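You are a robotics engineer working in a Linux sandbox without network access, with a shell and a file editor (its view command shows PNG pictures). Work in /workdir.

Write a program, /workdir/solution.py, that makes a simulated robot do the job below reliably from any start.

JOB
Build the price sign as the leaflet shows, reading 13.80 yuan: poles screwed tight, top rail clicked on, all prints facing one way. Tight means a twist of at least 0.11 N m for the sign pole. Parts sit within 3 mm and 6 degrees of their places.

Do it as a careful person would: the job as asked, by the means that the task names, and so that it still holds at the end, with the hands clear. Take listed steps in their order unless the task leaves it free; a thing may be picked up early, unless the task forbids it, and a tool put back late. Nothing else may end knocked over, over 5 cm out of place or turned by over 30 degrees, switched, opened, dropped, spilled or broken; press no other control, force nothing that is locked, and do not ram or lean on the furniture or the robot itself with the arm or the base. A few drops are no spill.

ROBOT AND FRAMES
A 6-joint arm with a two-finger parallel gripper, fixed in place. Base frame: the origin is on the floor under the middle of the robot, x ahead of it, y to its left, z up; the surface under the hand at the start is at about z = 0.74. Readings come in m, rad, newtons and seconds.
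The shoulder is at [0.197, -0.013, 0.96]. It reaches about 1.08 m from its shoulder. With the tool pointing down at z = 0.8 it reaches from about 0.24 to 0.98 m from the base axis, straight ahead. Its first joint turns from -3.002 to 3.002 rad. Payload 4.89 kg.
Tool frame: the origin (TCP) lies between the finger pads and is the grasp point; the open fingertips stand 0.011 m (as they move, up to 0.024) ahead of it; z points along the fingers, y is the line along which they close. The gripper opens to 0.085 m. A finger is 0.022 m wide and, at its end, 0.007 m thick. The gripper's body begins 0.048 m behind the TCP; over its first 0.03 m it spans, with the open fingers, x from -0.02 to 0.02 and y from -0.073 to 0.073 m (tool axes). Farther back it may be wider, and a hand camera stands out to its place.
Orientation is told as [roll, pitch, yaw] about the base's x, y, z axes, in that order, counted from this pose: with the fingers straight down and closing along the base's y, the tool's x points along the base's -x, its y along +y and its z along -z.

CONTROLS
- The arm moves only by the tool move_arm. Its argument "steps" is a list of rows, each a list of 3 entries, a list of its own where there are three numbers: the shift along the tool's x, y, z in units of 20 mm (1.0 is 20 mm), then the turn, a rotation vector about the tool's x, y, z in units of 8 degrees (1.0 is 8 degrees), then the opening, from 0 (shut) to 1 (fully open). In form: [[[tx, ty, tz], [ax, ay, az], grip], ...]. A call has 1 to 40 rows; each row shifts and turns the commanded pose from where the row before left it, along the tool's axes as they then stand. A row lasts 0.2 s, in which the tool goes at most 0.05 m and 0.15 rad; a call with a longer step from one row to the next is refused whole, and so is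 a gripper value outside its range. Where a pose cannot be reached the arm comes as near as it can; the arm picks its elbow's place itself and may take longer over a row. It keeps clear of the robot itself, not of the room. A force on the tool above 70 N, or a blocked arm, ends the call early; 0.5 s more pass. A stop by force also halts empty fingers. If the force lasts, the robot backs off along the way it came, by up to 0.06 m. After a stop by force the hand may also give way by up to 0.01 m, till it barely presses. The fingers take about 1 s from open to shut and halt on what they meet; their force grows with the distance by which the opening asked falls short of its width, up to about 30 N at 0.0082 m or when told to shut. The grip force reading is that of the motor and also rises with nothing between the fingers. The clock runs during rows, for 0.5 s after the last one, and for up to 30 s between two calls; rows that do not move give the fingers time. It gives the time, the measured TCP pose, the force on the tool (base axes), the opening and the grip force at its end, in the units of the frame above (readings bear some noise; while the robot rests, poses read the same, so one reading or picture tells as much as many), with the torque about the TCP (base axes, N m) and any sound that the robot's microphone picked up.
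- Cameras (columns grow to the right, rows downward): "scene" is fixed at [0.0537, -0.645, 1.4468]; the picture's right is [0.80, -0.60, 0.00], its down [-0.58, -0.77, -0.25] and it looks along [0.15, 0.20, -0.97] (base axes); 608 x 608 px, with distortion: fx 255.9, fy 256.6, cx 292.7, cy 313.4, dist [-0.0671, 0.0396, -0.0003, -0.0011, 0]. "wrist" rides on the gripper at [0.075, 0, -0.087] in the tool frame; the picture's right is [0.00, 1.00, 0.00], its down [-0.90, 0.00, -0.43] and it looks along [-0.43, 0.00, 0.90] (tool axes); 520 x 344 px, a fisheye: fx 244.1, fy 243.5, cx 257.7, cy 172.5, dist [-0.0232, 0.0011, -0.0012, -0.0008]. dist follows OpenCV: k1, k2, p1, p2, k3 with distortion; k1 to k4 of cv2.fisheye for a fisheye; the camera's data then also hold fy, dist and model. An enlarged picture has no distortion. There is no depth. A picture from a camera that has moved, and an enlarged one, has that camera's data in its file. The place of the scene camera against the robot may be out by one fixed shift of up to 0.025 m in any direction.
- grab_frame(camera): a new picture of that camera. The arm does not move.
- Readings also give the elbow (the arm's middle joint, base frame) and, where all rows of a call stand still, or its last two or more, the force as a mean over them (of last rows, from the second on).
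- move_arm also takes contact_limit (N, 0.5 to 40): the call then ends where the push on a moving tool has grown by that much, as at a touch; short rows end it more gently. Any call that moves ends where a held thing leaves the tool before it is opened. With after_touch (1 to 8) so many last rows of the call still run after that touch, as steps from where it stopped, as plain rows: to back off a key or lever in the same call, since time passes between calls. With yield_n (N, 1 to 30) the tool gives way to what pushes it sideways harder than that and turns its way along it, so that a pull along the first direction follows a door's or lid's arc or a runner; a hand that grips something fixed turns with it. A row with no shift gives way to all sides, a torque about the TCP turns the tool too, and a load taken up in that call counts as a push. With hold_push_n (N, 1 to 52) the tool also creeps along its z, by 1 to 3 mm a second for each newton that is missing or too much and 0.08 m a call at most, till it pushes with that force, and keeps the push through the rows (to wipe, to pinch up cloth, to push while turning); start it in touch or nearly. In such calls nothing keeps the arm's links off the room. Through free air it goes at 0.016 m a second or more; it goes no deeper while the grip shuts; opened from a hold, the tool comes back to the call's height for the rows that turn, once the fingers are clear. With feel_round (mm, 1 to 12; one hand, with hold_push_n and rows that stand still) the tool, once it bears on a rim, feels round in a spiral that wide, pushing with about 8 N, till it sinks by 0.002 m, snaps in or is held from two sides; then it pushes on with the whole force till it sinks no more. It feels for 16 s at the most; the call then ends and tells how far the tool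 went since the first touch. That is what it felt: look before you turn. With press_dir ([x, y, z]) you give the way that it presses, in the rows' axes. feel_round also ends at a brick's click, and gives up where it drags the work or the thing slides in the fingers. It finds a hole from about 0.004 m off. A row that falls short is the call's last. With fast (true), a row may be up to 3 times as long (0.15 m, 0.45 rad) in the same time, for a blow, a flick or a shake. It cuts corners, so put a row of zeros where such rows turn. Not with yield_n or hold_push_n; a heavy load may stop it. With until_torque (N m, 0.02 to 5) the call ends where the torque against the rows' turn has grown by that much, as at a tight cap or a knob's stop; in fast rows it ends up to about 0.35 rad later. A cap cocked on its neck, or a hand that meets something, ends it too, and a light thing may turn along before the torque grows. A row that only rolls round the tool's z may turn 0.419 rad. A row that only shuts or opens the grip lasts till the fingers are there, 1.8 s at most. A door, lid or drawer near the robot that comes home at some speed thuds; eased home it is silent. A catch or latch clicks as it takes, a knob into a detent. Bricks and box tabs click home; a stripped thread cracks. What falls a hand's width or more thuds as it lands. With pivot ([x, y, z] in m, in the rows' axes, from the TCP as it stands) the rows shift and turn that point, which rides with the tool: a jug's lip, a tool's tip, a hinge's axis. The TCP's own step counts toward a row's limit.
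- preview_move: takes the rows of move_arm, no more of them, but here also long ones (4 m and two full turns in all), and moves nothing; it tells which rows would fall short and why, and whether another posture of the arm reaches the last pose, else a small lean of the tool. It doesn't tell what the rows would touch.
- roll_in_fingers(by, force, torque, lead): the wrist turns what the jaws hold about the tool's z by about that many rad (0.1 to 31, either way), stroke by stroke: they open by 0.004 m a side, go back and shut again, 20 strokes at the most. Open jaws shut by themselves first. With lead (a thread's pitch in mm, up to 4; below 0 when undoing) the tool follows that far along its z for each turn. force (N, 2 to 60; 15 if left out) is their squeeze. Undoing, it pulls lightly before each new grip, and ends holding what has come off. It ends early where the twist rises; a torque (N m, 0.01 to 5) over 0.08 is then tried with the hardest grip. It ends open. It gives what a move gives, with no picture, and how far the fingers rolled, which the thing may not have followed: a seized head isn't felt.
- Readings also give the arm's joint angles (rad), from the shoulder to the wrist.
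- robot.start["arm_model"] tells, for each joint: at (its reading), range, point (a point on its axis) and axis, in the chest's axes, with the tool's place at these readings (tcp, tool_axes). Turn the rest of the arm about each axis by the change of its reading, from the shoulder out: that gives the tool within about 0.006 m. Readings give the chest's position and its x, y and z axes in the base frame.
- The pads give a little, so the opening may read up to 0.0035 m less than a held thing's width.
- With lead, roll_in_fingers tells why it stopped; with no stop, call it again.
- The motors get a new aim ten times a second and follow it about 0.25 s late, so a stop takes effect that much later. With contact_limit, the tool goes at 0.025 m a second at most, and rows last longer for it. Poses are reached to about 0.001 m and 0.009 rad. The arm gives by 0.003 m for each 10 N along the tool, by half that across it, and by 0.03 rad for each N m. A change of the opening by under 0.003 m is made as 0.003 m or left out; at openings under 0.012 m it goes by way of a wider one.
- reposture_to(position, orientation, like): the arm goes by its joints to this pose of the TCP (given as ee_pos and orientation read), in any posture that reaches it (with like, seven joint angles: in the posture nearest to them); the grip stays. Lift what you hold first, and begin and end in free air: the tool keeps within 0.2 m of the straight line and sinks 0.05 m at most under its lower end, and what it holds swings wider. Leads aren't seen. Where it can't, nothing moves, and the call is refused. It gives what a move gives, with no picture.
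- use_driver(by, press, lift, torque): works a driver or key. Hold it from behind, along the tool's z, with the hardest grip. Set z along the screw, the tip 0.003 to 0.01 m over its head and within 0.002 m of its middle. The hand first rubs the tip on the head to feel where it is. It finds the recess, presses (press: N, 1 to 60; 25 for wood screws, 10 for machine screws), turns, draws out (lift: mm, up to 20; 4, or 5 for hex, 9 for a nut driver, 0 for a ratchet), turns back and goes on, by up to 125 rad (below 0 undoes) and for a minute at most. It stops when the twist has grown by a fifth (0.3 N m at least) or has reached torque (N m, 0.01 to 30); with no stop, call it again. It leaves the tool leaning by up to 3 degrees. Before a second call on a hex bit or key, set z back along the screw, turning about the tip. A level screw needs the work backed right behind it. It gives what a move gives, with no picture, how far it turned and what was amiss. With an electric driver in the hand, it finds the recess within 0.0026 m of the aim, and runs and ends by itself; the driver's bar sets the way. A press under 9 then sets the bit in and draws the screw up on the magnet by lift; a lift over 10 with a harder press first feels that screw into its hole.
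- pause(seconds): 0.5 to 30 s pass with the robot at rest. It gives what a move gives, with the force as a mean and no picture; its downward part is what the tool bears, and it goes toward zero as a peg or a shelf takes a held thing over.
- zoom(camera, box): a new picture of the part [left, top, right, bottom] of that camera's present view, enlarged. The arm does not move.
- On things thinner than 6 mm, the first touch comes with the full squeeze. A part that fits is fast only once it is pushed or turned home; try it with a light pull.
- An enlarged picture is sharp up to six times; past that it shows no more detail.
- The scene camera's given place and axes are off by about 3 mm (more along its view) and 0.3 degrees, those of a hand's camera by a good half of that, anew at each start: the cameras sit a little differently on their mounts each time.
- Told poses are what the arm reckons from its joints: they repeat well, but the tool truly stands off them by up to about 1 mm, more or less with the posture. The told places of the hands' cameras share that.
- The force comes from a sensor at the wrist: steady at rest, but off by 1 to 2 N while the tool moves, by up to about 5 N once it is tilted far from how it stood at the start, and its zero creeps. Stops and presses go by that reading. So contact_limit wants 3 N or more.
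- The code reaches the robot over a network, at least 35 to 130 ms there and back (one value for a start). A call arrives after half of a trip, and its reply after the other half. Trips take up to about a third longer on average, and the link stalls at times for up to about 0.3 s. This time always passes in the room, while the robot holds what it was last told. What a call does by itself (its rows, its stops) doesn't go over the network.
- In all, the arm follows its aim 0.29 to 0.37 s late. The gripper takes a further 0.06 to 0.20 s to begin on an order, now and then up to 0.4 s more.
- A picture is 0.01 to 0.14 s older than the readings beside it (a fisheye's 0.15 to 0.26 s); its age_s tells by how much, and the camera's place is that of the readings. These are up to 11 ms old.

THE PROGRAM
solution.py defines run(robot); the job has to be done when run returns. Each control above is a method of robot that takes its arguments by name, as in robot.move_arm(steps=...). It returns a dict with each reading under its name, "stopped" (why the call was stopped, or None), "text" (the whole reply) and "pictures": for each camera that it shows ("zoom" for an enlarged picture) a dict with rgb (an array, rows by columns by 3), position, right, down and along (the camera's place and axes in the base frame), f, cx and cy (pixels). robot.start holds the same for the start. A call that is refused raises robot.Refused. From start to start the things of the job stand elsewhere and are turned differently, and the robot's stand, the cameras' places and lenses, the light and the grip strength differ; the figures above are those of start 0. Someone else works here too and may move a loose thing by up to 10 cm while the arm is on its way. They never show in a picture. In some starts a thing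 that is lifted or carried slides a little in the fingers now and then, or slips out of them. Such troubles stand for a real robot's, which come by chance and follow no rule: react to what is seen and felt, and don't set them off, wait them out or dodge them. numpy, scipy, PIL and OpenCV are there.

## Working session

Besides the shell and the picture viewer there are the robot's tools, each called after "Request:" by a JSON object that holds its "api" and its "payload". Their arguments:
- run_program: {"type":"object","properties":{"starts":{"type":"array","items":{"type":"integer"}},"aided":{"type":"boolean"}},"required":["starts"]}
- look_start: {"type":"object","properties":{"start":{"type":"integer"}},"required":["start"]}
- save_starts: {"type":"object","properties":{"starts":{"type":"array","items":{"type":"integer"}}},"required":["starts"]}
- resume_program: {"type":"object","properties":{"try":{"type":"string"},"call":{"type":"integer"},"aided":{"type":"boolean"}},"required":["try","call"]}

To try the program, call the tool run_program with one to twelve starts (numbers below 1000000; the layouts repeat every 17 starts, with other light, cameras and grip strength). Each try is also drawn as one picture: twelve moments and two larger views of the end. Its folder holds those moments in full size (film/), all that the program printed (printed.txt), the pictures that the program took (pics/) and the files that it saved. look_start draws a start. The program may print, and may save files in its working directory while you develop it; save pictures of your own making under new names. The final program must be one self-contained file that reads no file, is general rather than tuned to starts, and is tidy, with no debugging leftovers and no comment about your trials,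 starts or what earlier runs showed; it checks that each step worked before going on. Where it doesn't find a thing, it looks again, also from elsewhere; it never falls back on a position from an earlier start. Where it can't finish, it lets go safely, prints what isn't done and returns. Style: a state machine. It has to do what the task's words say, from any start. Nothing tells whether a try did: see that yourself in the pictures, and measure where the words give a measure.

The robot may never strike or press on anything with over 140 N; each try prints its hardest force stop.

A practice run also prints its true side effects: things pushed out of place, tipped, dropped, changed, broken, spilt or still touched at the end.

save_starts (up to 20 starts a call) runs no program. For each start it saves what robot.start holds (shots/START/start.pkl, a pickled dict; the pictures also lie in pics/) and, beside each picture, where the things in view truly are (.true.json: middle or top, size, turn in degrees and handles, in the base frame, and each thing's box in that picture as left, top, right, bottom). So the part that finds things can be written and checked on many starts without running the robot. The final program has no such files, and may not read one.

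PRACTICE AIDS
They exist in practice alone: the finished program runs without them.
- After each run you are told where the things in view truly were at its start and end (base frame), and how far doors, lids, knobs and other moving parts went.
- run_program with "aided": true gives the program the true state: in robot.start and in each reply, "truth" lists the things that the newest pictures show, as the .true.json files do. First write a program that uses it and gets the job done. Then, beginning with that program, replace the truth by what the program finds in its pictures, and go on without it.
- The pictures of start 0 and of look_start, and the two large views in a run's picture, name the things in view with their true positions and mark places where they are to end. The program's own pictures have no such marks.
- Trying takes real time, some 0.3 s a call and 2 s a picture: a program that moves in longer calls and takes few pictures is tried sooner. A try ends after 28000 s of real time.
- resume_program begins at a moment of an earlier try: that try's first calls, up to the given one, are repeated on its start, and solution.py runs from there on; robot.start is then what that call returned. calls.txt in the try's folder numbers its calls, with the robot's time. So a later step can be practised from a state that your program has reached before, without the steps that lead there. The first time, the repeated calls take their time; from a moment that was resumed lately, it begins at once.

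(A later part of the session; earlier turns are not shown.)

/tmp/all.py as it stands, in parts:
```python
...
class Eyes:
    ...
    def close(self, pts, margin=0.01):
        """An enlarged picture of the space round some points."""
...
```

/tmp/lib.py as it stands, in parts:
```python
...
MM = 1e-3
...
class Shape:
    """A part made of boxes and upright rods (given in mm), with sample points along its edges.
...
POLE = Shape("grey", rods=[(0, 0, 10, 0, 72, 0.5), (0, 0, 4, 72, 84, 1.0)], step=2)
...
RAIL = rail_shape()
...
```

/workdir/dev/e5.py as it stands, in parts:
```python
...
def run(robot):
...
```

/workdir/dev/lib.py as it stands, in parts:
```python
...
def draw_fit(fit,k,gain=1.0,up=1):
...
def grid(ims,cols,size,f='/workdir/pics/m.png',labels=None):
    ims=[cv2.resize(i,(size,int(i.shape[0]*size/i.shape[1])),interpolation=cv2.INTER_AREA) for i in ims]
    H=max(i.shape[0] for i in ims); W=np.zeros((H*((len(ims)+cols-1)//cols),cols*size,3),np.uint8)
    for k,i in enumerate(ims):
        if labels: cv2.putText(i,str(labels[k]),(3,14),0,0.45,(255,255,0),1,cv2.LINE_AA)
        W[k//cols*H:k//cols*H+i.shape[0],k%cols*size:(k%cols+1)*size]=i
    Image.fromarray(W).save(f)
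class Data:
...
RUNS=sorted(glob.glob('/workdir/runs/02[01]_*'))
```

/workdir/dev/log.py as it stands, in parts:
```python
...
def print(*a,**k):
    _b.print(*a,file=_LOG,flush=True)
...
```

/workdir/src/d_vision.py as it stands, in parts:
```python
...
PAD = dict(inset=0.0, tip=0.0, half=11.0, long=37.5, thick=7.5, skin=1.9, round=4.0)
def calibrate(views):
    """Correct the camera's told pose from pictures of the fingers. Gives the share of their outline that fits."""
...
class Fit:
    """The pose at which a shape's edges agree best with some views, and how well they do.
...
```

```bash
cd /workdir && cat src/e_world.py src/f_arm.py src/g_eyes.py src/h_table.py
```

```text
# ---------------------------------------------------------------- what stands where, and paths round it

def box_distance(pts, lo, hi):
    """Least distance from the points to the boxes; below zero inside."""
    d = np.maximum(lo[None] - pts[:, None], pts[:, None] - hi[None])
    return float((np.sqrt(np.sum(np.maximum(d, 0) ** 2, 2)) + np.minimum(d.max(2), 0)).min())


def segment_distance(pts, a, b):
    s = np.clip((pts - a) @ (b - a) / ((b - a) @ (b - a)), 0, 1)
    return float(np.linalg.norm(pts - a - s[:, None] * (b - a), axis=1).min())


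class Obstacles:
    """A snapshot of the things, the table and the walls, for asking how much room the arm has."""

    FAR = 0.04

    def __init__(self, kin, things, walls):
        self.kin, self.things, self.walls = kin, things, walls
        pts = np.vstack([apply(t.T, t.shape.skin) for t in things] + [np.zeros((1, 3))])
        self.pts, self.tree = pts, cKDTree(pts)

    def near(self, centre, radius):
        return self.pts[self.tree.query_ball_point(centre, radius + self.FAR)]

    def bounds(self, pts, radius=0.0, table=True):
        room = pts[:, 2].min() - TABLE if table else self.FAR + radius
        for normal, offset in self.walls:
            room = min(room, offset - (pts @ normal).max())
        return room - radius

    def blocks(self, T, lo, hi, table=True):
        """Room round boxes that stand at a pose."""
        room = min(self.FAR, self.bounds(apply(T, box_corners(lo, hi)), table=table))
        a, b = lo.min(0), hi.max(0)
        pts = apply(inv(T), self.near(apply(T, (a + b) / 2), np.linalg.norm(b - a) / 2))
        pts = pts[np.all((pts > a - room) & (pts < b + room), 1)] if room > 0 else pts[:0]
        return min(room, box_distance(pts, lo, hi)) if len(pts) else room

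    def arm(self, q):
        """Room round the links and the camera."""
        elbow, first, second, third, T = self.kin.chain(q)
        z, link, left = T[:3, 2], unit(third - second), unit(second - first)
        room = self.blocks(T, *HAND_CAMERA)
        for a, b, r in ((third + 0.1 * z, third - 0.02 * z, 0.042), (third, second - 0.025 * link, 0.043),
                        (second, first - 0.025 * left, 0.045), (first, elbow, 0.046)):
            room = min(room, self.bounds(np.array([a, b]), r))
            pts = self.near((a + b) / 2, np.linalg.norm(b - a) / 2 + r)
            if len(pts):
                room = min(room, segment_distance(pts, a, b) - r)
        return room

    def hand(self, T, gap):
        return self.blocks(T, *hand_shape(round(gap / MM)).blocks)

    def room(self, q, gap, load=None):
        """Room round arm, hand and load; load is a thing whose pose is given in tool axes."""
        T = self.kin.tool(q)
        room = min(self.arm(q), self.hand(T, gap))
        return room if load is None else min(room, self.blocks(T @ load.T, *load.shape.blocks))

    def hidden(self, eye, pts, but=None):
        """The share of the points that things hide from an eye."""
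        rays = pts - eye
        dist = np.linalg.norm(rays, axis=1)
        rays /= dist[:, None]
        hit = np.zeros(len(pts), bool)
        for thing in self.things:
            to = thing.middle - eye
            if thing is not but and np.linalg.norm(to - rays * (rays @ to)[:, None], axis=1).min() < thing.shape.radius:
                hit |= thing.cast(eye, rays)[0] < dist - 4 * MM
        return float(hit.mean())

    def posture(self, T, slack=0.0):
        """Joint angles for a pose that the arm takes with ease, else None."""
        q = self.kin.joints(T)
        if q is None or q[2] < 0.3 + 2 * slack or not 0.4 + slack < q[4] < math.pi - 0.4 - slack:
            return None
        if np.any(q < self.kin.limits[:, 0] + 0.06 + slack) or np.any(q > self.kin.limits[:, 1] - 0.06 - slack):
            return None
        return q if q[2] < 2.7 and -0.2 < q[3] < 4.4 else None

    def straight(self, A, B, slack=0.0):
        """Postures along a straight move, or None if the arm cannot follow it."""
        d, a = apart(A, B)
        n = int(max(d / 0.03, a / 0.25)) + 1
        qs = [self.posture(between(A, B, i / n), slack) for i in range(n + 1)]
        if any(q is None for q in qs) or np.abs(np.diff(qs, axis=0)).max() > 0.8:
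            return None
        return qs

    def route(self, start, goal, gap, load=None):
        """Postures from start to goal, between which the joints may turn evenly without meeting anything."""
        ends = [self.room(q, gap, load) for q in (start, goal)]
        tools = [self.kin.tool(q) for q in (start, goal)]

        def raised(k, up, back):
            T = tools[k]
            inward = -unit((T[:3, 3] - self.kin.origin) * (1, 1, 0))
            q = self.posture(shifted(T, up * EZ + back * inward))
            return q if q is not None and abs(q[5] - (start, goal)[k][5]) < 1.5 else None

        def clear(a, b, margin):
            d, angle = apart(self.kin.tool(a), self.kin.tool(b))
            n = int(max(d / 0.02, np.abs(b - a).max() / 0.12)) + 1
            for i in sorted(range(1, n + 1), key=lambda i: -(i & -i)):
                q = a + (b - a) * i / n
                T = self.kin.tool(q)
                need = margin
                for k in (0, 1):
                    d, angle = apart(T, tools[k])
                    need = min(need, ends[k] - MM + 0.2 * (d + 0.1 * angle))
                if self.room(q, gap, load) < need:
                    return False
            return True

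        lifts = [(0, 0), (0.04, 0), (0.04, 0.04), (0.09, 0), (0.09, 0.06), (0.15, 0.05), (0.15, 0.14), (0.22, 0.12),
                 (0.22, 0.25), (0.3, 0.3)]
        for margin in (0.03, 0.012):
            if clear(start, goal, margin):
                return [goal]
            ways = [[], []]
            for k, q in enumerate((start, goal)):
                for up, back in lifts:
                    via = q if up == 0 else raised(k, up, back)
                    if via is not None and (up == 0 or clear(q, via, margin)):
                        ways[k].append((up + back, via))
            for (_, a), (_, b) in sorted(itertools.product(*ways), key=lambda w: w[0][0] + w[1][0]):
                if clear(a, b, margin):
                    return [a, b, goal]
        return None


# ---------------------------------------------------------------- the arm

class Trouble(Exception):
    """A step did not go as planned."""


class Arm:
    """The robot's moves, given as tool poses in the base frame."""

    WIDEST = 0.085

    def __init__(self, robot):
        self.robot = robot
        self.kin = Kinematics(robot.start)
        self.reading = robot.start
        self.aim = self.pose
        self.opening = min(self.WIDEST, self.gap)
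        self.settled = True

    @property
    def pose(self):
        R = Rotation.from_euler("xyz", self.reading["orientation"]).as_matrix() @ DOWN
        return pose(R, self.reading["ee_pos"])

    @property
    def joints(self):
        q = self.kin.joints(self.aim)
        return np.array(self.reading["joint angles"])[[0, 1, 3, 4, 5, 6]] if q is None else q

    @property
    def gap(self):
        return self.reading["finger_gap"]

    @property
    def force(self):
        return np.array(self.reading["ft_force"])

    def follow(self, path, **options):
        """Go through the poses, one row each. False if the arm was stopped or fell short."""
        for first in range(0, len(path), 40):
            rows = []
            for T in path[first:first + 40]:
                step = inv(self.aim) @ T
                rows.append([(step[:3, 3] / 0.02).tolist(), (turn_vector(step[:3, :3]) / (8 * DEG)).tolist(),
                             self.opening / self.WIDEST])
                self.aim = T
            self.reading = self.robot.move_arm(steps=rows, **options)
            self.settled = False
            if self.reading["stopped"] or apart(self.aim, self.pose)[0] > 0.012:
                self.aim = self.pose
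                return False
        return True

    def line(self, T, step=0.02, **options):
        d, a = apart(self.aim, T)
        n = int(max(d / step, a / 0.1)) + 1
        return self.follow([between(self.aim, T, (i + 1) / n) for i in range(n)], **options)

    def travel(self, postures):
        """Go through postures, turning the joints evenly and easing in and out."""
        qs = [self.joints] + list(postures)
        fine = [qs[0]] + [a + (b - a) * i / 30 for a, b in zip(qs, qs[1:]) for i in range(1, 31)]
        tools = [self.kin.tool(q) for q in fine]
        steps = [apart(A, B) for A, B in zip(tools, tools[1:])]
        length = np.cumsum([0] + [max(d / 0.042, a / 0.13) + 1e-9 for d, a in steps])
        n = int(length[-1]) + 4
        pace = np.minimum(1, np.minimum(np.arange(1, n + 1), np.arange(n, 0, -1)) / 3)
        marks = np.cumsum(pace) / pace.sum() * length[-1]
        path = np.column_stack([np.interp(marks, length, column) for column in np.array(fine).T])
        return self.follow([self.kin.tool(q) for q in path])

    def grip(self, opening):
        self.opening = float(np.clip(opening, 0, self.WIDEST))
        self.follow([self.aim] * 2)

    def settle(self):
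        if not self.settled:
            self.reading = self.robot.pause(seconds=0.5)
            self.settled = True


# ---------------------------------------------------------------- looking

class Eyes:
    """The wrist camera, and the choice of places from which it looks."""

    def __init__(self, arm):
        self.arm, self.robot = arm, arm.robot
        self.camera = Camera()
        self.lens = View(self.robot.start["pictures"]["wrist"], self.camera)
        self.mounts = []
        self.mount = inv(arm.pose) @ self.lens.told

    def _view(self, picture):
        view = View(picture, self.camera)
        if len(self.mounts) < 8:
            self.mounts.append(inv(self.arm.pose) @ view.told)
            self.mount = between(self.mount, self.mounts[-1], 1 / len(self.mounts))
        view.tool, view.gap = view.told @ inv(self.mount), self.arm.gap
        view.hand = [Thing(hand_shape(round(view.gap / MM)), view.tool)]
        return view

    def wide(self):
        self.arm.settle()
        return self._view(self.robot.grab_frame(camera="wrist")["pictures"]["wrist"])

    def close(self, pts, margin=0.01):
        """An enlarged picture of the space round some points."""
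        self.arm.settle()
        pts = (np.atleast_2d(pts)[:, None] + margin * np.vstack([np.eye(3), -np.eye(3)])).reshape(-1, 3)
        c = apply(inv(self.arm.pose @ self.mount), pts)
        c[:, 2] = np.maximum(c[:, 2], 0.6 * np.linalg.norm(c[:, :2], axis=1))
        uv = np.clip(self.lens.pixels(c), 0, self.lens.size)
        lo = np.minimum(np.floor(uv.min(0)), self.lens.size - 20)
        hi = np.maximum(np.ceil(uv.max(0)), lo + 20)
        return self._view(self.robot.zoom(camera="wrist", box=[int(v) for v in (*lo, *hi)])["pictures"]["zoom"])

    def stances(self, obstacles, pts, distance, lean, unlike=(), but=None, side=None):
        """Postures from which the wrist camera sees the points, best first.

        lean is the wanted angle from the vertical and side, if given, the wanted heading from the points.
        """
        centre = (pts.min(0) + pts.max(0)) / 2
        now = self.arm.joints
        sight = pose(turn(EY * -14 * DEG), self.mount[:3, 3])
        found = []
        for tilt, count in ((0, 1), (18, 6), (33, 10), (47, 12), (60, 12)):
            for az in np.arange(count) * 2 * math.pi / count:
                out = level(az) * math.sin(tilt * DEG) + EZ * math.cos(tilt * DEG)
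                cost = abs(tilt * DEG - lean) * 4
                if side is not None:
                    cost += 3 * abs(wrap(az - side)) if tilt else 6
                for view in unlike:
                    cost += 5 * math.exp(-np.linalg.norm(unit(view.pose[:3, 3] - centre) - out) / 0.35)
                for spin in np.arange(8) * math.pi / 4:
                    T = pose(axes(-out, level(az + spin)), centre + out * distance) @ inv(sight)
                    q = obstacles.posture(T, 0.1)
                    if q is not None:
                        same = sum(math.exp(-apart(T, view.tool)[1] / 0.7) for view in unlike)
                        found.append((cost + 2 * same + 0.45 * np.abs(q - now) @ (2, 1, 1, 1, 1, 0.6), out, q))
        found.sort(key=lambda f: f[0])
        good = []
        for cost, out, q in found:
            if len(good) >= 3 and cost > sorted(g[0] for g in good)[2]:
                break
            if obstacles.room(q, self.arm.opening) > 0.03:
                good.append((cost + 12 * obstacles.hidden(centre + out * distance, pts, but), len(good), q))
        return [q for _, _, q in sorted(good)]


class Table:
    """The table top as some views show it: its outline, its bare places, and the walls that may stand round it."""

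    CELL, HALF = 0.006, 1.5

    def __init__(self, views, inside):
        g = np.arange(-self.HALF, self.HALF, self.CELL)
        grid = np.stack(np.broadcast_arrays(g, g[:, None], TABLE), -1)
        layers = []
        for view in views:
            uv = view.project(grid).astype(np.float32)
            layers.append((view.colours(uv), cv2.remap(1 - view.cover([], 6), uv, None, cv2.INTER_NEAREST) > 0))
        red, blue = np.hstack([chroma(rgb[known]) for rgb, known in layers])
        counts = cv2.GaussianBlur(np.histogram2d(red, blue, 160, [[-0.8, 0.8]] * 2)[0], (0, 0), 1.5)
        peaks = np.argwhere((counts == cv2.dilate(counts, np.ones((9, 9)))) & (counts > 0.25 * counts.max()))
        views[0].camera.tint = peaks[peaks[:, 1].argmax()] * 0.01 - 0.795
        bare = np.max([views[0].likeness(cv2.blur(rgb, (3, 3)), "table") * known for rgb, known in layers], 0)
        self.bare = cv2.morphologyEx((bare > 0.5).astype(np.uint8), cv2.MORPH_OPEN, np.ones((5, 5), np.uint8))
        _, labels, stats, _ = cv2.connectedComponentsWithStats(cv2.dilate(self.bare, np.ones((9, 9), np.uint8)))
        self.bare[labels != 1 + stats[1:, cv2.CC_STAT_AREA].argmax()] = 0
        (x, y), size, angle = cv2.minAreaRect(cv2.findNonZero(self.bare))
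        self.T = flat(x * self.CELL - self.HALF, y * self.CELL - self.HALF, TABLE, angle * DEG)
        self.half = np.array(size) * self.CELL / 2
        sides = [(s * self.T[:3, k], self.half[k]) for k in (0, 1) for s in (-1, 1)]
        sides = [(normal, normal @ self.T[:3, 3] + half) for normal, half in sides]
        self.walls = [(normal, offset) for normal, offset in sides if (inside @ normal).max() < offset - 0.12]

    def depth(self, pts):
        """How far inside the table's edges points lie."""
        return (self.half - np.abs(apply(inv(self.T), pts)[..., :2])).min(-1)

    def lattice(self, pitch):
        """Points spread evenly over the top, row by row and to and fro."""
        nx, ny = np.ceil(2 * self.half / pitch).astype(int)
        cells = [(i if j % 2 else nx - 1 - i, j) for j in range(ny) for i in range(nx)]
        xy = ((np.array(cells) + 0.5) / (nx, ny) * 2 - 1) * self.half
        return apply(self.T, np.insert(xy, 2, 0, axis=1))
```

```bash
cd /workdir && cat dev/mk.sh dev/truth.py dev/log.py dev/lib.py dev/e5.py dev/t_pad.py dev/t_cal.py
```

```text
#!/bin/bash
cd /workdir; cat "$@" > solution.py; python3 -m py_compile solution.py

SHAPES={'sign base':BASE,'price frame':FRAME,'name card':CARD,'orange starburst':STAR,'sign pole':POLE,'top rail':RAIL,'tile holder':TILE_HOLDER,'card holder':CARD_HOLDER,'leaflet':LEAFLET}
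def truth_thing(t):
    sh=SHAPES.get(t['name'],TILE); y=t['yaw']*DEG
    if sh is POLE and t['tilt']>45:
        z=level(y)*math.sin(t['tilt']*DEG)+EZ*math.cos(t['tilt']*DEG)
        return Thing(sh,pose(axes(z,level(y+math.pi/2)),np.array(t['centre'])-z*0.042))
    return Thing(sh,flat(t['centre'][0],t['centre'][1],t['foot_top_z'][0],y))
def show_truth(robot,*names):
    r=robot.grab_frame(camera='scene')
    for t in r['truth']:
        if any(n in t['name'] for n in names): print('   TRUE',{k:v for k,v in t.items() if k!='box'})
    return r['truth']
def pack(v):
    return dict(rgb=v.rgb,right=v.told[:3,0],down=v.told[:3,1],along=v.told[:3,2],position=v.told[:3,3],f=v.focal[0],fy=v.focal[1],cx=v.centre[0],cy=v.centre[1],model="fisheye" if v.fisheye is not None else None,dist=v.fisheye,tool=v.tool,gap=v.gap)
def unpack(d,cam):
    v=View(d,cam); v.tool,v.gap=d['tool'],d['gap']; v.hand=[Thing(hand_shape(round(v.gap/MM)),v.tool)]; return v

import re as _re, builtins as _b
_LOG=open('log.txt','w')
def print(*a,**k):
    _b.print(*a,file=_LOG,flush=True)
np.set_printoptions(precision=4,suppress=True,linewidth=200)
class Logged:
    def __init__(self,robot):
        self._r=robot; self.start=robot.start; self.Refused=robot.Refused; self.n=0; self.last=robot.start
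    def __getattr__(self,name):
        f=getattr(self._r,name)
        def call(**k):
            r=f(**k); self.n+=1; self.last=r
            if name in('zoom','grab_frame'): print(f'  [{self.n}]',name,k)
            elif name!='preview_move':
                keep=[l for l in r['text'].split('\n') if not _re.match('joint|elbow|chest|orient|mean force|ft_torque',l)]
                print(f'  [{self.n}]',name,{a:(len(b) if a=='steps' else b) for a,b in k.items()},'; '.join(keep).replace('; the commanded pose',';cp')[:330])
            return r
        return call
import pickle,glob,time,sys,json
from PIL import Image
exec(compile(''.join(open(f).read() for f in sorted(glob.glob('/workdir/src/[a-z]_*.py')))+open('/workdir/dev/truth.py').read(),'/tmp/all.py','exec'))
open('/tmp/all.py','w').write(''.join(open(f).read() for f in sorted(glob.glob('/workdir/src/[a-z]_*.py'))))
np.set_printoptions(precision=2,suppress=True,linewidth=200)
def mkview(rgb,told,focal,centre,cam):
    return View(dict(rgb=rgb,right=told[:3,0],down=told[:3,1],along=told[:3,2],position=told[:3,3],f=focal[0],fy=focal[1],cx=centre[0],cy=centre[1]),cam)
def loadpic(f):
    f=f[:-4] if f.endswith('.png') else f
    d=json.load(open(f+'.json')); d={k:(np.array(v) if isinstance(v,list) else v) for k,v in d.items()}
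    d['rgb']=np.array(Image.open(f+'.png').convert('RGB')); return d
def draw_fit(fit,k,gain=1.0,up=1):
    v=fit.views[k]; m=fit.matches[k]
    im=cv2.resize(np.clip(v.rgb*float(gain),0,255).astype(np.uint8),None,fx=up,fy=up,interpolation=cv2.INTER_CUBIC)
    if len(m[0]):
        r,_,_,sc=residuals(v,fit.T,m); uv=v.project(apply(fit.T,m[0]))
        for p,w,e,s,kd in zip(uv,m[3],r,sc,m[4]):
            c=((0,255,0) if kd==0 else (0,255,255)) if (w>0 and abs(e)<0.45*MM+0.8/s) else (255,0,255)
            cv2.circle(im,tuple(np.round(((p+0.5)*up-0.5)*16).astype(int)),16,c,-1,cv2.LINE_AA,4)
    return im
def draw_thing(im,v,th,c=(0,255,0)):
    e=Edges(th,v)
    for p in v.project(apply(th.T,e.local)): cv2.circle(im,tuple(np.round(p*16).astype(int)),14,c,-1,cv2.LINE_AA,4)
    return im
def grid(ims,cols,size,f='/workdir/pics/m.png',labels=None):
    ims=[cv2.resize(i,(size,int(i.shape[0]*size/i.shape[1])),interpolation=cv2.INTER_AREA) for i in ims]
    H=max(i.shape[0] for i in ims); W=np.zeros((H*((len(ims)+cols-1)//cols),cols*size,3),np.uint8)
    for k,i in enumerate(ims):
        if labels: cv2.putText(i,str(labels[k]),(3,14),0,0.45,(255,255,0),1,cv2.LINE_AA)
        W[k//cols*H:k//cols*H+i.shape[0],k%cols*size:(k%cols+1)*size]=i
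    Image.fromarray(W).save(f)
class Data:
    def __init__(s,run):
        s.run=run; s.tr,vs,s.inside,fv,close=pickle.load(open(run+'/log.pkl','rb')); s.cam=Camera()
        s.views=[unpack(d,s.cam) for d in vs]; s.table=Table(s.views,s.inside)
        s.fv=[unpack(d,s.cam) for d in fv]; s.close={k:[unpack(d,s.cam) for d in v] for k,v in close.items()}
        s.things={k:truth_thing(t) for k,t in s.tr.items()}
RUNS=sorted(glob.glob('/workdir/runs/02[01]_*'))

import pickle
def run(robot):
    robot=Logged(robot); arm=Arm(robot); eyes=Eyes(arm)
    truth=list(robot.start['truth'])
    inside=np.array([arm.kin.origin,arm.pose[:3,3]])
    T=arm.aim.copy(); T[2,3]=1.2; arm.line(T,0.04)
    views=[]
    q=arm.joints.copy()
    for a in sorted((-60,0,60),key=lambda a:abs(a*DEG-q[5])):
        q[5]=a*DEG; arm.travel([q]); views.append(eyes.wide()); truth+=robot.last['truth']
    table=Table(views,inside); print(table.T,table.half,table.walls,eyes.camera.tint)
    ob=Obstacles(arm.kin,[],table.walls+[(-EZ,-TABLE-0.28)])
    sq=np.array([[x,y,0] for x in(-1,1) for y in (-1,1)])
    def visit(ob,qs):
        for q in qs:
            way=ob.route(arm.joints,q,arm.opening)
            if way and arm.travel(way): return True
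        return False
    for c in table.lattice(0.37):
        if np.linalg.norm(c[:2]-arm.kin.origin[:2])>1.35: continue
        if visit(ob,eyes.stances(ob,c+sq*0.1,0.52,0)):
            views.append(eyes.close(c,0.29)); truth+=robot.last['truth']
        else: print('no stance',c)
    table=Table(views,inside); print(table.T,table.half,table.walls,eyes.camera.tint)
    tr={}
    for t in truth: tr[t['name']+(str(round(t['centre'][0],2)) if 'pole' in t['name'] else '')]=t
    things=[truth_thing(t) for t in tr.values()]
    ob=Obstacles(arm.kin,things,table.walls)
    spots=[c for c in table.lattice(0.05) if 0.45<np.linalg.norm(c[:2]-arm.kin.origin[:2])<0.8]
    c=max(spots,key=lambda c:min(ob.tree.query(c)[0],table.depth(c)))
    print('spot',c,ob.tree.query(c)[0],table.depth(c))
    fv=[]
    if visit(ob,eyes.stances(ob,c[None],0.2,25*DEG)):
        for g in (0.085,0.045,0.012):
            arm.grip(g); arm.settle(); t=finger_tip(g)
            fv.append(eyes.close(apply(arm.pose,box_corners([-0.011,-g/2-0.007,t-0.038],[0.011,g/2+0.007,t])),0.005))
    arm.grip(0.085)
    close={}
    for th,name in zip(things,tr):
        if th.shape in (FRAME,RAIL,POLE,STAR) or 'eight' in name:
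            vs=[]; pts=apply(th.T,th.shape.corners)
            for lean in (15,40):
                if visit(ob,eyes.stances(ob,pts,0.17+0.9*th.shape.radius,lean*DEG,vs,th)): vs.append(eyes.close(pts,0.02))
                else: print('no stance',name)
            close[name]=[pack(v) for v in vs]
    pickle.dump((tr,[pack(v) for v in views],inside,[pack(v) for v in fv],close),open('log.pkl','wb'))
exec(open('/workdir/dev/lib.py').read())
D=[Data(r) for r in RUNS]
ims=[]
for it in range(3):
    keys=[k for k in PAD if k not in('tip','half')]; n=len(keys); H=np.zeros((n+6*len(D),)*2); G=np.zeros(len(H))
    H[:n,:n]=np.eye(n)/0.5**2
    for i,d in enumerate(D):
        d.cam.fix=np.eye(4); sh=calibrate(d.fv); o=n+6*i
        pr=np.diag(np.repeat((1.7*MM,0.003),3)**-2); H[o:o+6,o:o+6]+=pr; G[o:o+6]-=pr@untwist(d.cam.fix); rms=[]
        for v in d.fv:
            e=PadEdges(v); m=e.search(v.tool,0.5*MM,True); r,J,Jc,sc=residuals(v,v.tool,m); w=edge_weights(r,sc,np.sqrt(m[3]),0.5*MM)*4
            A=np.zeros((len(r),len(H))); A[:,o:o+6]=Jc
            for k,key in enumerate(keys):
                PAD[key]+=0.01; A[:,k]=np.sum(J[:,:3]*(PadEdges(v).local-e.local),1)/0.01; PAD[key]-=0.01
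            H+=(A.T*w)@A; G+=(A.T*w)@r; rms.append(np.sqrt(np.sum(w*r*r)/w.sum())*1000)
            if it==2 and i in(0,4):
                f=type('o',(),dict(views=[v],matches=[m],T=v.tool)); ims.append(draw_fit(f,0,2))
        if it==2: print(d.run[-12:],'%.2f'%sh,untwist(d.cam.fix)*1000,np.array(rms),d.cam.tint,d.table.half*2,len(d.table.walls))
    x=np.linalg.solve(H,G)
    for k,key in enumerate(keys): PAD[key]+=x[k]
    print({k:round(v,2) for k,v in PAD.items()})
F=np.array([untwist(d.cam.fix) for d in D])*1000; print(F.mean(0),F.std(0))
grid(ims,3,600)
exec(open('/workdir/dev/lib.py').read())
ims=[]
for run in ('017_start33','017_start9','017_start8'):
    T,things,vs,mount,fv,pics=pickle.load(open(f'/workdir/runs/{run}/log.pkl','rb'))
    others=[Thing(SHAPES[n[0]] if n else TILE,t) for t,n in things if n!=['sign base']]
    for sub in (range(10),range(5),range(5,10),(0,1,2,3),(1,2,3,4),(6,7,8)):
        cam=Camera(); views=[mkview(*v[:4],cam) for v in vs]
        for v,x in zip(views,vs): v.hand=[Thing(hand_shape(85),x[4])]
        L=np.log(views[1].rgb[::4,::4].reshape(-1,3)+6.); cam.tint=np.median(np.column_stack([L[:,0]-L[:,1],L[:,2]-L[:,1]]),0)
        t0=time.time()
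        f=Fit(BASE,T,[views[i] for i in sub],[5*MM,5*MM,1*MM,.003,.003,.05],others,6*MM,[2*MM]*3+[.005]*3)
        tcp=apply(inv(mount),[0,0,0.04])
        print(run,list(sub),'fix',untwist(cam.fix)*1000,'atTCP',mount[:3,:3]@(apply(cam.fix,tcp)-tcp)*1000,'base',untwist(inv(T)@f.T)*1000,'sh %.2f'%f.share,'%.1fs'%(time.time()-t0))
        if len(sub)==10:
            print('  doubt',f.doubt*1000,np.array(f.shares))
            for v in views:
                g=Fit(BASE,f.T,[v],[5*MM,5*MM,.01*MM,.0001,.0001,.05],others,2*MM); print('    ',untwist(inv(f.T)@g.T)[[0,1,5]]*1000,end='')
            print()
            ims+=[draw_fit(f,k,1.3) for k in (0,1,2,5)]
grid(ims,4,450)
```

```bash
cd /workdir && sed -i 's/^PAD = dict.*/PAD = dict(inset=0.0, tip=0.0, half=11.0, long=37.4, thick=6.5, skin=1.5, round=5.0)/' src/d_vision.py && time python3 dev/t_pad.py
cat > dev/t_cal2.py <<'E'
exec(open('/workdir/dev/lib.py').read())
for r in RUNS:
    d=Data(r); sh=calibrate(d.fv); fx=d.cam.fix.copy(); out=[]
    for k,vs in d.close.items():
        if len(vs)<2: continue
        th=d.things[k]
        if th.shape is POLE: continue
        if th.shape is RAIL and d.tr[k]['tilt']>20: continue
        others=[t for n,t in d.things.items() if n!=k]
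        res=[]
        for f in (np.eye(4),fx):
            d.cam.fix=f
            ft=Fit(th.shape,th.T,vs,[5*MM]*3+[.02,.02,.05],others,4*MM)
            res.append(((ft.T[:3,3]-th.T[:3,3])*1000,ft.share))
        print(r[-7:],k[:12].ljust(12),'raw',res[0][0],'%.2f'%res[0][1],' cal',res[1][0],'%.2f'%res[1][1])
E
time python3 dev/t_cal2.py
```

```text
{'inset': np.float64(-0.02), 'tip': 0.0, 'half': 11.0, 'long': np.float64(37.4), 'thick': np.float64(6.51), 'skin': np.float64(1.51), 'round': np.float64(5.19)}
{'inset': np.float64(-0.03), 'tip': 0.0, 'half': 11.0, 'long': np.float64(37.4), 'thick': np.float64(6.52), 'skin': np.float64(1.51), 'round': np.float64(5.25)}
/020_start18 0.98 [-0.58  0.68 -2.98  1.91 -1.52 -3.4 ] [0.05 0.03 0.03] [-0.07  0.08] [1.29 0.69] 2
/021_start17 1.00 [ 0.15  0.32 -0.98  0.13  0.08  0.29] [0.08 0.04 0.05] [-0.02  0.03] [1.29 0.7 ] 3
/021_start20 1.00 [ 0.48  0.27  0.6   1.54  0.07 -1.02] [0.06 0.03 0.04] [-0.16  0.15] [0.69 1.29] 3
/021_start22 0.99 [ 0.4  -1.38  0.89  0.04  0.89 -1.84] [0.06 0.03 0.03] [-0.08  0.07] [1.29 0.7 ] 3
/021_start24 0.99 [-2.84  0.95 -0.48  0.98  0.98  0.44] [0.07 0.06 0.03] [-0.03  0.01] [0.7  1.29] 3
/021_start26 0.98 [-0.65  0.24 -1.56 -0.95  3.5  -0.65] [0.05 0.03 0.06] [-0.11  0.11] [0.69 1.29] 3
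/021_start27 0.98 [ 1.98  0.13 -2.17 -0.28  2.77 -3.84] [0.07 0.05 0.05] [-0.1   0.09] [1.29 0.7 ] 3
/021_start30 0.97 [-0.59 -2.28 -1.14  0.91 -1.27 -3.05] [0.07 0.04 0.03] [-0.06  0.02] [0.7  1.29] 3
/021_start32 0.97 [-0.48 -0.83 -0.6  -0.6   2.87  0.71] [0.08 0.06 0.04] [-0.09  0.04] [0.7  1.29] 3
{'inset': np.float64(-0.03), 'tip': 0.0, 'half': 11.0, 'long': np.float64(37.41), 'thick': np.float64(6.52), 'skin': np.float64(1.51), 'round': np.float64(5.27)}
[-0.24 -0.21 -0.94  0.41  0.93 -1.37] [1.21 1.   1.16 0.92 1.7  1.64]
start18 price frame  raw [ 0.63 -1.17  1.  ] 0.69  cal [-0.31  0.04 -1.3 ] 0.88
start18 number eight raw [-0.69  0.55  1.03] 0.75  cal [-0.46  0.09 -0.24] 0.84
start18 orange starb raw [-1.43 -1.11 -0.08] 0.92  cal [-0.11 -0.21 -0.22] 0.92
start17 price frame  raw [-0.26  1.74 -0.28] 0.90  cal [-0.43  1.55 -1.09] 0.98
start17 number eight raw [-0.6   0.45 -0.5 ] 0.96  cal [-0.33 -0.06 -0.76] 0.96
start17 orange starb raw [ 0.06  1.17 -0.12] 0.91  cal [ 0.43  1.34 -0.26] 0.91
start17 top rail     raw [-1.39  1.25 -0.74] 0.89  cal [-1.09  1.25 -1.22] 0.92
start20 price frame  raw [ 1.26 -0.93 -2.99] 0.59  cal [ 1.08 -0.99 -2.22] 0.84
start20 number eight raw [0.3  0.53 0.12] 0.61  cal [ 0.34 -0.42 -0.25] 0.81
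start20 orange starb raw [ 1.95 -1.54 -1.31] 0.83  cal [ 1.05 -1.76 -1.27] 0.90
start22 price frame  raw [ 0.65 -0.93  1.1 ] 0.87  cal [ 0.73  0.23 -2.25] 0.95
start22 number eight raw [1.27 2.18 3.  ] 0.69  cal [ 0.26  1.58 -0.38] 0.78
start22 orange starb raw [-0.63 -0.2   3.57] 0.67  cal [ 0.92 -0.77 -0.02] 0.96
start24 price frame  raw [-1.84 -2.15 -1.55] 1.00  cal [-0.33 -0.35 -0.43] 1.00
start24 number eight raw [ 1.11 -2.    0.69] 0.78  cal [-0.48  0.66 -0.78] 0.97
start24 orange starb raw [-3.19 -1.15 -0.59] 0.85  cal [-0.14 -0.4  -0.63] 0.93
start26 price frame  raw [-0.62 -0.4  -1.99] 0.85  cal [-0.33  0.46 -2.94] 0.89
start26 number eight raw [-1.85 -0.19 -0.93] 0.75  cal [-1.8  -0.25 -0.44] 0.74
start26 orange starb raw [-0.56  0.31 -0.82] 0.55  cal [ 0.89  0.33 -0.6 ] 0.62
start27 price frame  raw [ 2.24  3.4  -2.61] 0.94  cal [-0.01  0.72 -0.94] 0.99
start27 number eight raw [ 0.85 -0.04 -2.07] 0.37  cal [-0.29  1.63  0.6 ] 0.92
start27 orange starb raw [ 0.98 -1.29  4.11] 0.71  cal [0.34 0.82 0.04] 0.95
start27 top rail     raw [ 0.72 -2.71 -1.73] 0.49  cal [ 0.12  0.31 -0.54] 0.99
start30 price frame  raw [-3.44 -1.92  1.31] 0.87  cal [ 0.   -0.91 -1.01] 1.00
start30 number eight raw [-3.22  2.06 -0.89] 0.88  cal [-1.03 -0.96  2.89] 0.86
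start30 orange starb raw [-3.73 -1.39 -1.75] 0.86  cal [-0.33 -0.98  0.55] 0.95
start30 top rail     raw [-2.62 -2.7  -3.87] 0.93  cal [-1.02 -1.37  1.96] 0.94
start32 price frame  raw [-0.23 -0.51  1.76] 0.73  cal [ 0.62 -0.88 -1.62] 0.83
start32 number eight raw [0.09 0.12 1.87] 0.75  cal [-0.54  0.21 -0.26] 0.75
start32 orange starb raw [-1.    0.18  3.47] 0.75  cal [-0.08 -0.41  2.25] 0.80
real	0m7.051s
user	0m6.260s
sys	0m1.029s

real	0m10.359s
user	0m10.379s
sys	0m0.364s
```

```bash
cd /workdir && cat > dev/t_x.py <<'E'
exec(open('/workdir/dev/lib.py').read())
PAD['round']=5.25
D=[Data(r) for r in RUNS]
for d in D:
    calibrate(d.fv)
    print(d.run[-7:],{k:v for k,v in d.tr['top rail'].items() if k not in('box','name')})
print([ {k:v for k,v in t.items() if k!='box'} for n,t in D[0].tr.items() if 'pole' in n or 'star' in n or 'card' in n])
ims=[]
for rad in (10,10.5,11):
    P=Shape("grey", rods=[(0, 0, rad, 0, 72, 0.5), (0, 0, 4, 72, 84, 1.0)], step=2); sh=[]
    for d in D:
        for k,vs in d.close.items():
            if 'pole' in k and len(vs)==2:
                others=[t for n,t in d.things.items() if n!=k and t.shape is not RAIL]
                f=Fit(P,d.things[k].T,vs,[3*MM]*3+[.05,.05,.01],others,3*MM); sh.append(f.share)
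                if rad==11 and len(ims)<12: ims.append(draw_fit(f,len(ims)%2,1.3))
    print(rad,np.array(sh),np.mean(sh))
grid(ims,4,400)
E
python3 dev/t_x.py
```

```text
start18 {'centre': [0.623, 0.499, 0.751], 'size': [0.244, 0.022, 0.031], 'yaw': 168.0, 'tilt': 90, 'foot_top_z': [0.74, 0.762]}
start17 {'centre': [0.124, -0.803, 0.755], 'size': [0.244, 0.022, 0.031], 'yaw': -135.0, 'tilt': 0, 'foot_top_z': [0.74, 0.771]}
start20 {'centre': [0.637, 0.69, 0.751], 'size': [0.244, 0.022, 0.031], 'yaw': 7.0, 'tilt': 90, 'foot_top_z': [0.74, 0.762]}
start22 {'centre': [0.638, 0.481, 0.751], 'size': [0.244, 0.022, 0.031], 'yaw': 174.0, 'tilt': 90, 'foot_top_z': [0.74, 0.762]}
start24 {'centre': [0.866, 0.384, 0.751], 'size': [0.244, 0.022, 0.031], 'yaw': 179.0, 'tilt': 90, 'foot_top_z': [0.74, 0.762]}
start26 {'centre': [0.722, -0.214, 0.751], 'size': [0.244, 0.022, 0.031], 'yaw': 80.0, 'tilt': 90, 'foot_top_z': [0.74, 0.762]}
start27 {'centre': [0.693, 0.641, 0.755], 'size': [0.244, 0.022, 0.031], 'yaw': -2.0, 'tilt': 0, 'foot_top_z': [0.74, 0.771]}
start30 {'centre': [0.704, 0.589, 0.755], 'size': [0.244, 0.022, 0.031], 'yaw': -3.0, 'tilt': 0, 'foot_top_z': [0.74, 0.771]}
start32 {'centre': [0.61, 0.392, 0.751], 'size': [0.244, 0.022, 0.031], 'yaw': 166.0, 'tilt': 90, 'foot_top_z': [0.74, 0.762]}
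[{'name': 'name card', 'centre': [0.64, 0.625, 0.782], 'size': [0.16, 0.004, 0.06], 'yaw': 0.0, 'tilt': 0, 'foot_top_z': [0.752, 0.812]}, {'name': 'orange starburst', 'centre': [0.77, 0.588, 0.795], 'size': [0.056, 0.008, 0.086], 'yaw': 0.0, 'tilt': 0, 'foot_top_z': [0.752, 0.838]}, {'name': 'sign pole', 'centre': [0.368, 0.587, 0.751], 'size': [0.022, 0.022, 0.084], 'yaw': 120.0, 'tilt': 90, 'foot_top_z': [0.74, 0.762]}, {'name': 'sign pole', 'centre': [0.533, 0.689, 0.757], 'size': [0.022, 0.022, 0.084], 'yaw': -27.0, 'tilt': 103, 'foot_top_z': [0.737, 0.777]}, {'name': 'card holder', 'centre': [0.68, 0.6, 0.756], 'size': [0.27, 0.09, 0.032], 'yaw': 0.0, 'tilt': 0, 'foot_top_z': [0.74, 0.772]}]
10 [0.62 0.7  0.74 0.49 0.53 0.68 0.65 0.06 0.65 0.89 0.64 0.71 0.05 0.09 0.67 0.52 0.11 0.54] 0.5188514181535183
10.5 [0.87 0.76 0.75 0.61 0.65 0.61 0.68 0.09 0.8  0.82 0.83 0.75 0.05 0.06 0.73 0.64 0.14 0.78] 0.5898434751468322
11 [0.68 0.61 0.76 0.82 0.81 0.86 0.82 0.07 0.69 0.9  0.79 0.82 0.07 0.07 0.61 0.53 0.11 0.81] 0.6014312236847273
```

View /workdir/pics/m.png

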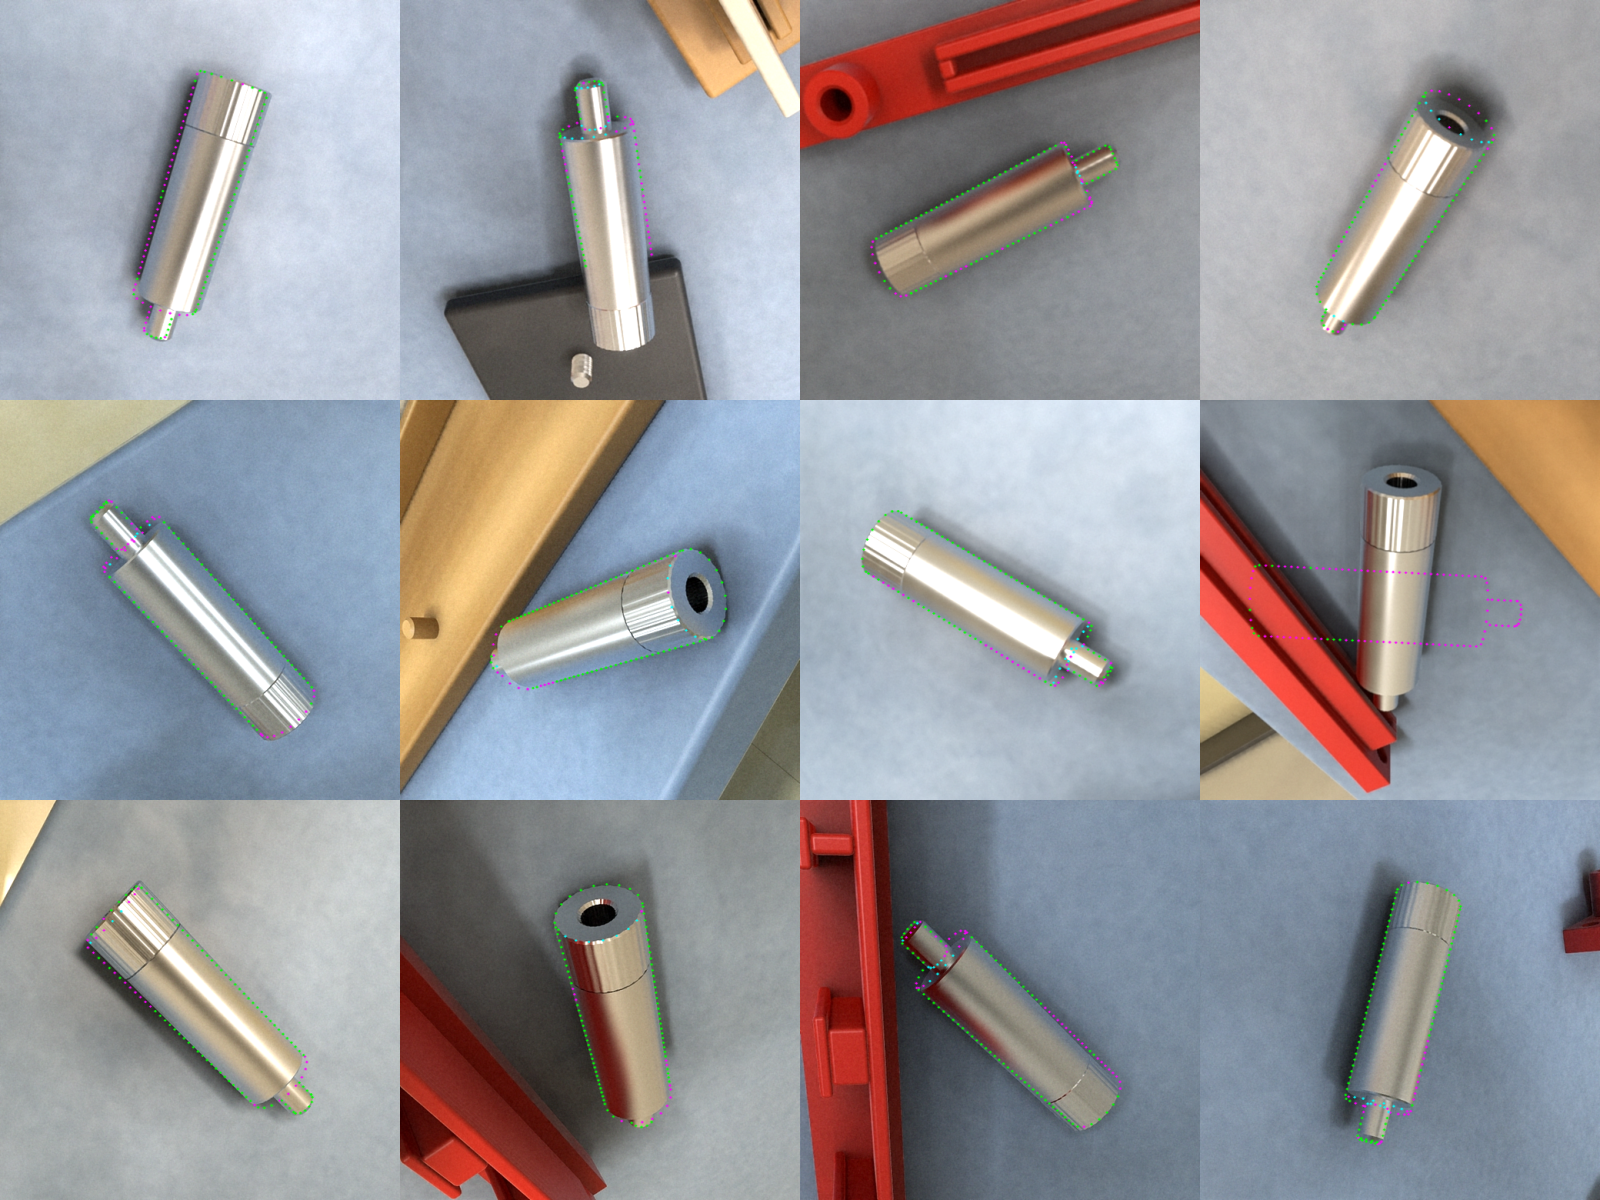

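```bash
cd /workdir && cat > dev/t_x.py <<'E'
exec(open('/workdir/dev/lib.py').read())
PAD['round']=5.25
D=[Data(r) for r in RUNS]
for d in D: calibrate(d.fv)
def ev(r0,r1,top,rp,end,show=None):
    P=Shape("grey", rods=[(0, 0, r0, 0, 16, 0.3),(0, 0, r1, 16, top, 0.3), (0, 0, rp, top, end, 1.0)], step=2); sh=[]
    for d in D:
        for k,vs in d.close.items():
            if 'pole' in k and len(vs)==2:
                others=[t for n,t in d.things.items() if n!=k and t.shape is not RAIL]
                f=Fit(P,d.things[k].T,vs,[3*MM]*3+[.05,.05,.01],others,3*MM)
                if f.share>0.3:
                    sh.append(f.share)
                    if show is not None and len(show)<8: show.append(draw_fit(f,len(show)%2,1.3))
    print((r0,r1,top,rp,end),'%.3f'%np.mean(sh))
for a in [(11,10,72,4,84),(11,10.25,72,4,84),(11,10.5,72,4,84),(10.7,10.25,72,4,84),(11,10.25,71,4,84),(11,10.25,70,4,84),(11,10.25,72,3.6,84),(11,10.25,72,4,83)]: ev(*a)
for d in D: print([(t['yaw'],t['tilt']) for n,t in d.tr.items() if 'pole' in n])
E
python3 dev/t_x.py
```

```text
(11, 10, 72, 4, 84) 0.658
(11, 10.25, 72, 4, 84) 0.675
(11, 10.5, 72, 4, 84) 0.744
(10.7, 10.25, 72, 4, 84) 0.682
(11, 10.25, 71, 4, 84) 0.700
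(11, 10.25, 70, 4, 84) 0.708
(11, 10.25, 72, 3.6, 84) 0.667
(11, 10.25, 72, 4, 83) 0.686
[(120.0, 90), (-27.0, 103)]
[(57.0, 90), (79.0, 90)]
[(-78.0, 90), (133.0, 90)]
[(31.0, 90), (51.0, 90)]
[(76.0, 90), (-15.0, 90)]
[(123.0, 90), (130.0, 90)]
[(95.0, 90), (-40.0, 85)]
[(105.0, 90), (-41.0, 90)]
[(97.0, 90), (34.0, 90)]
```

```bash
cd /workdir && sed -i '/^for a in/d;/^for d in D: print/d' dev/t_x.py && cat >> dev/t_x.py <<'E'
for a in [(11,10.5,71,4,84),(11,10.5,70,4,84),(11,10.5,69,4,84),(11,10.7,70,4,84),(11,11,70,4,84),(11,10.6,70,3.7,84),(11,10.6,70,4.3,84),(11,10.6,70,4,83),(11,10.6,70,4,82)]: ev(*a)
ims=[]; ev(11,10.6,70,4,84,ims); grid(ims,4,450)
E
python3 dev/t_x.py
```

```text
(11, 10.5, 71, 4, 84) 0.761
(11, 10.5, 70, 4, 84) 0.790
(11, 10.5, 69, 4, 84) 0.770
(11, 10.7, 70, 4, 84) 0.825
(11, 11, 70, 4, 84) 0.796
(11, 10.6, 70, 3.7, 84) 0.792
(11, 10.6, 70, 4.3, 84) 0.815
(11, 10.6, 70, 4, 83) 0.801
(11, 10.6, 70, 4, 82) 0.782
(11, 10.6, 70, 4, 84) 0.806
```

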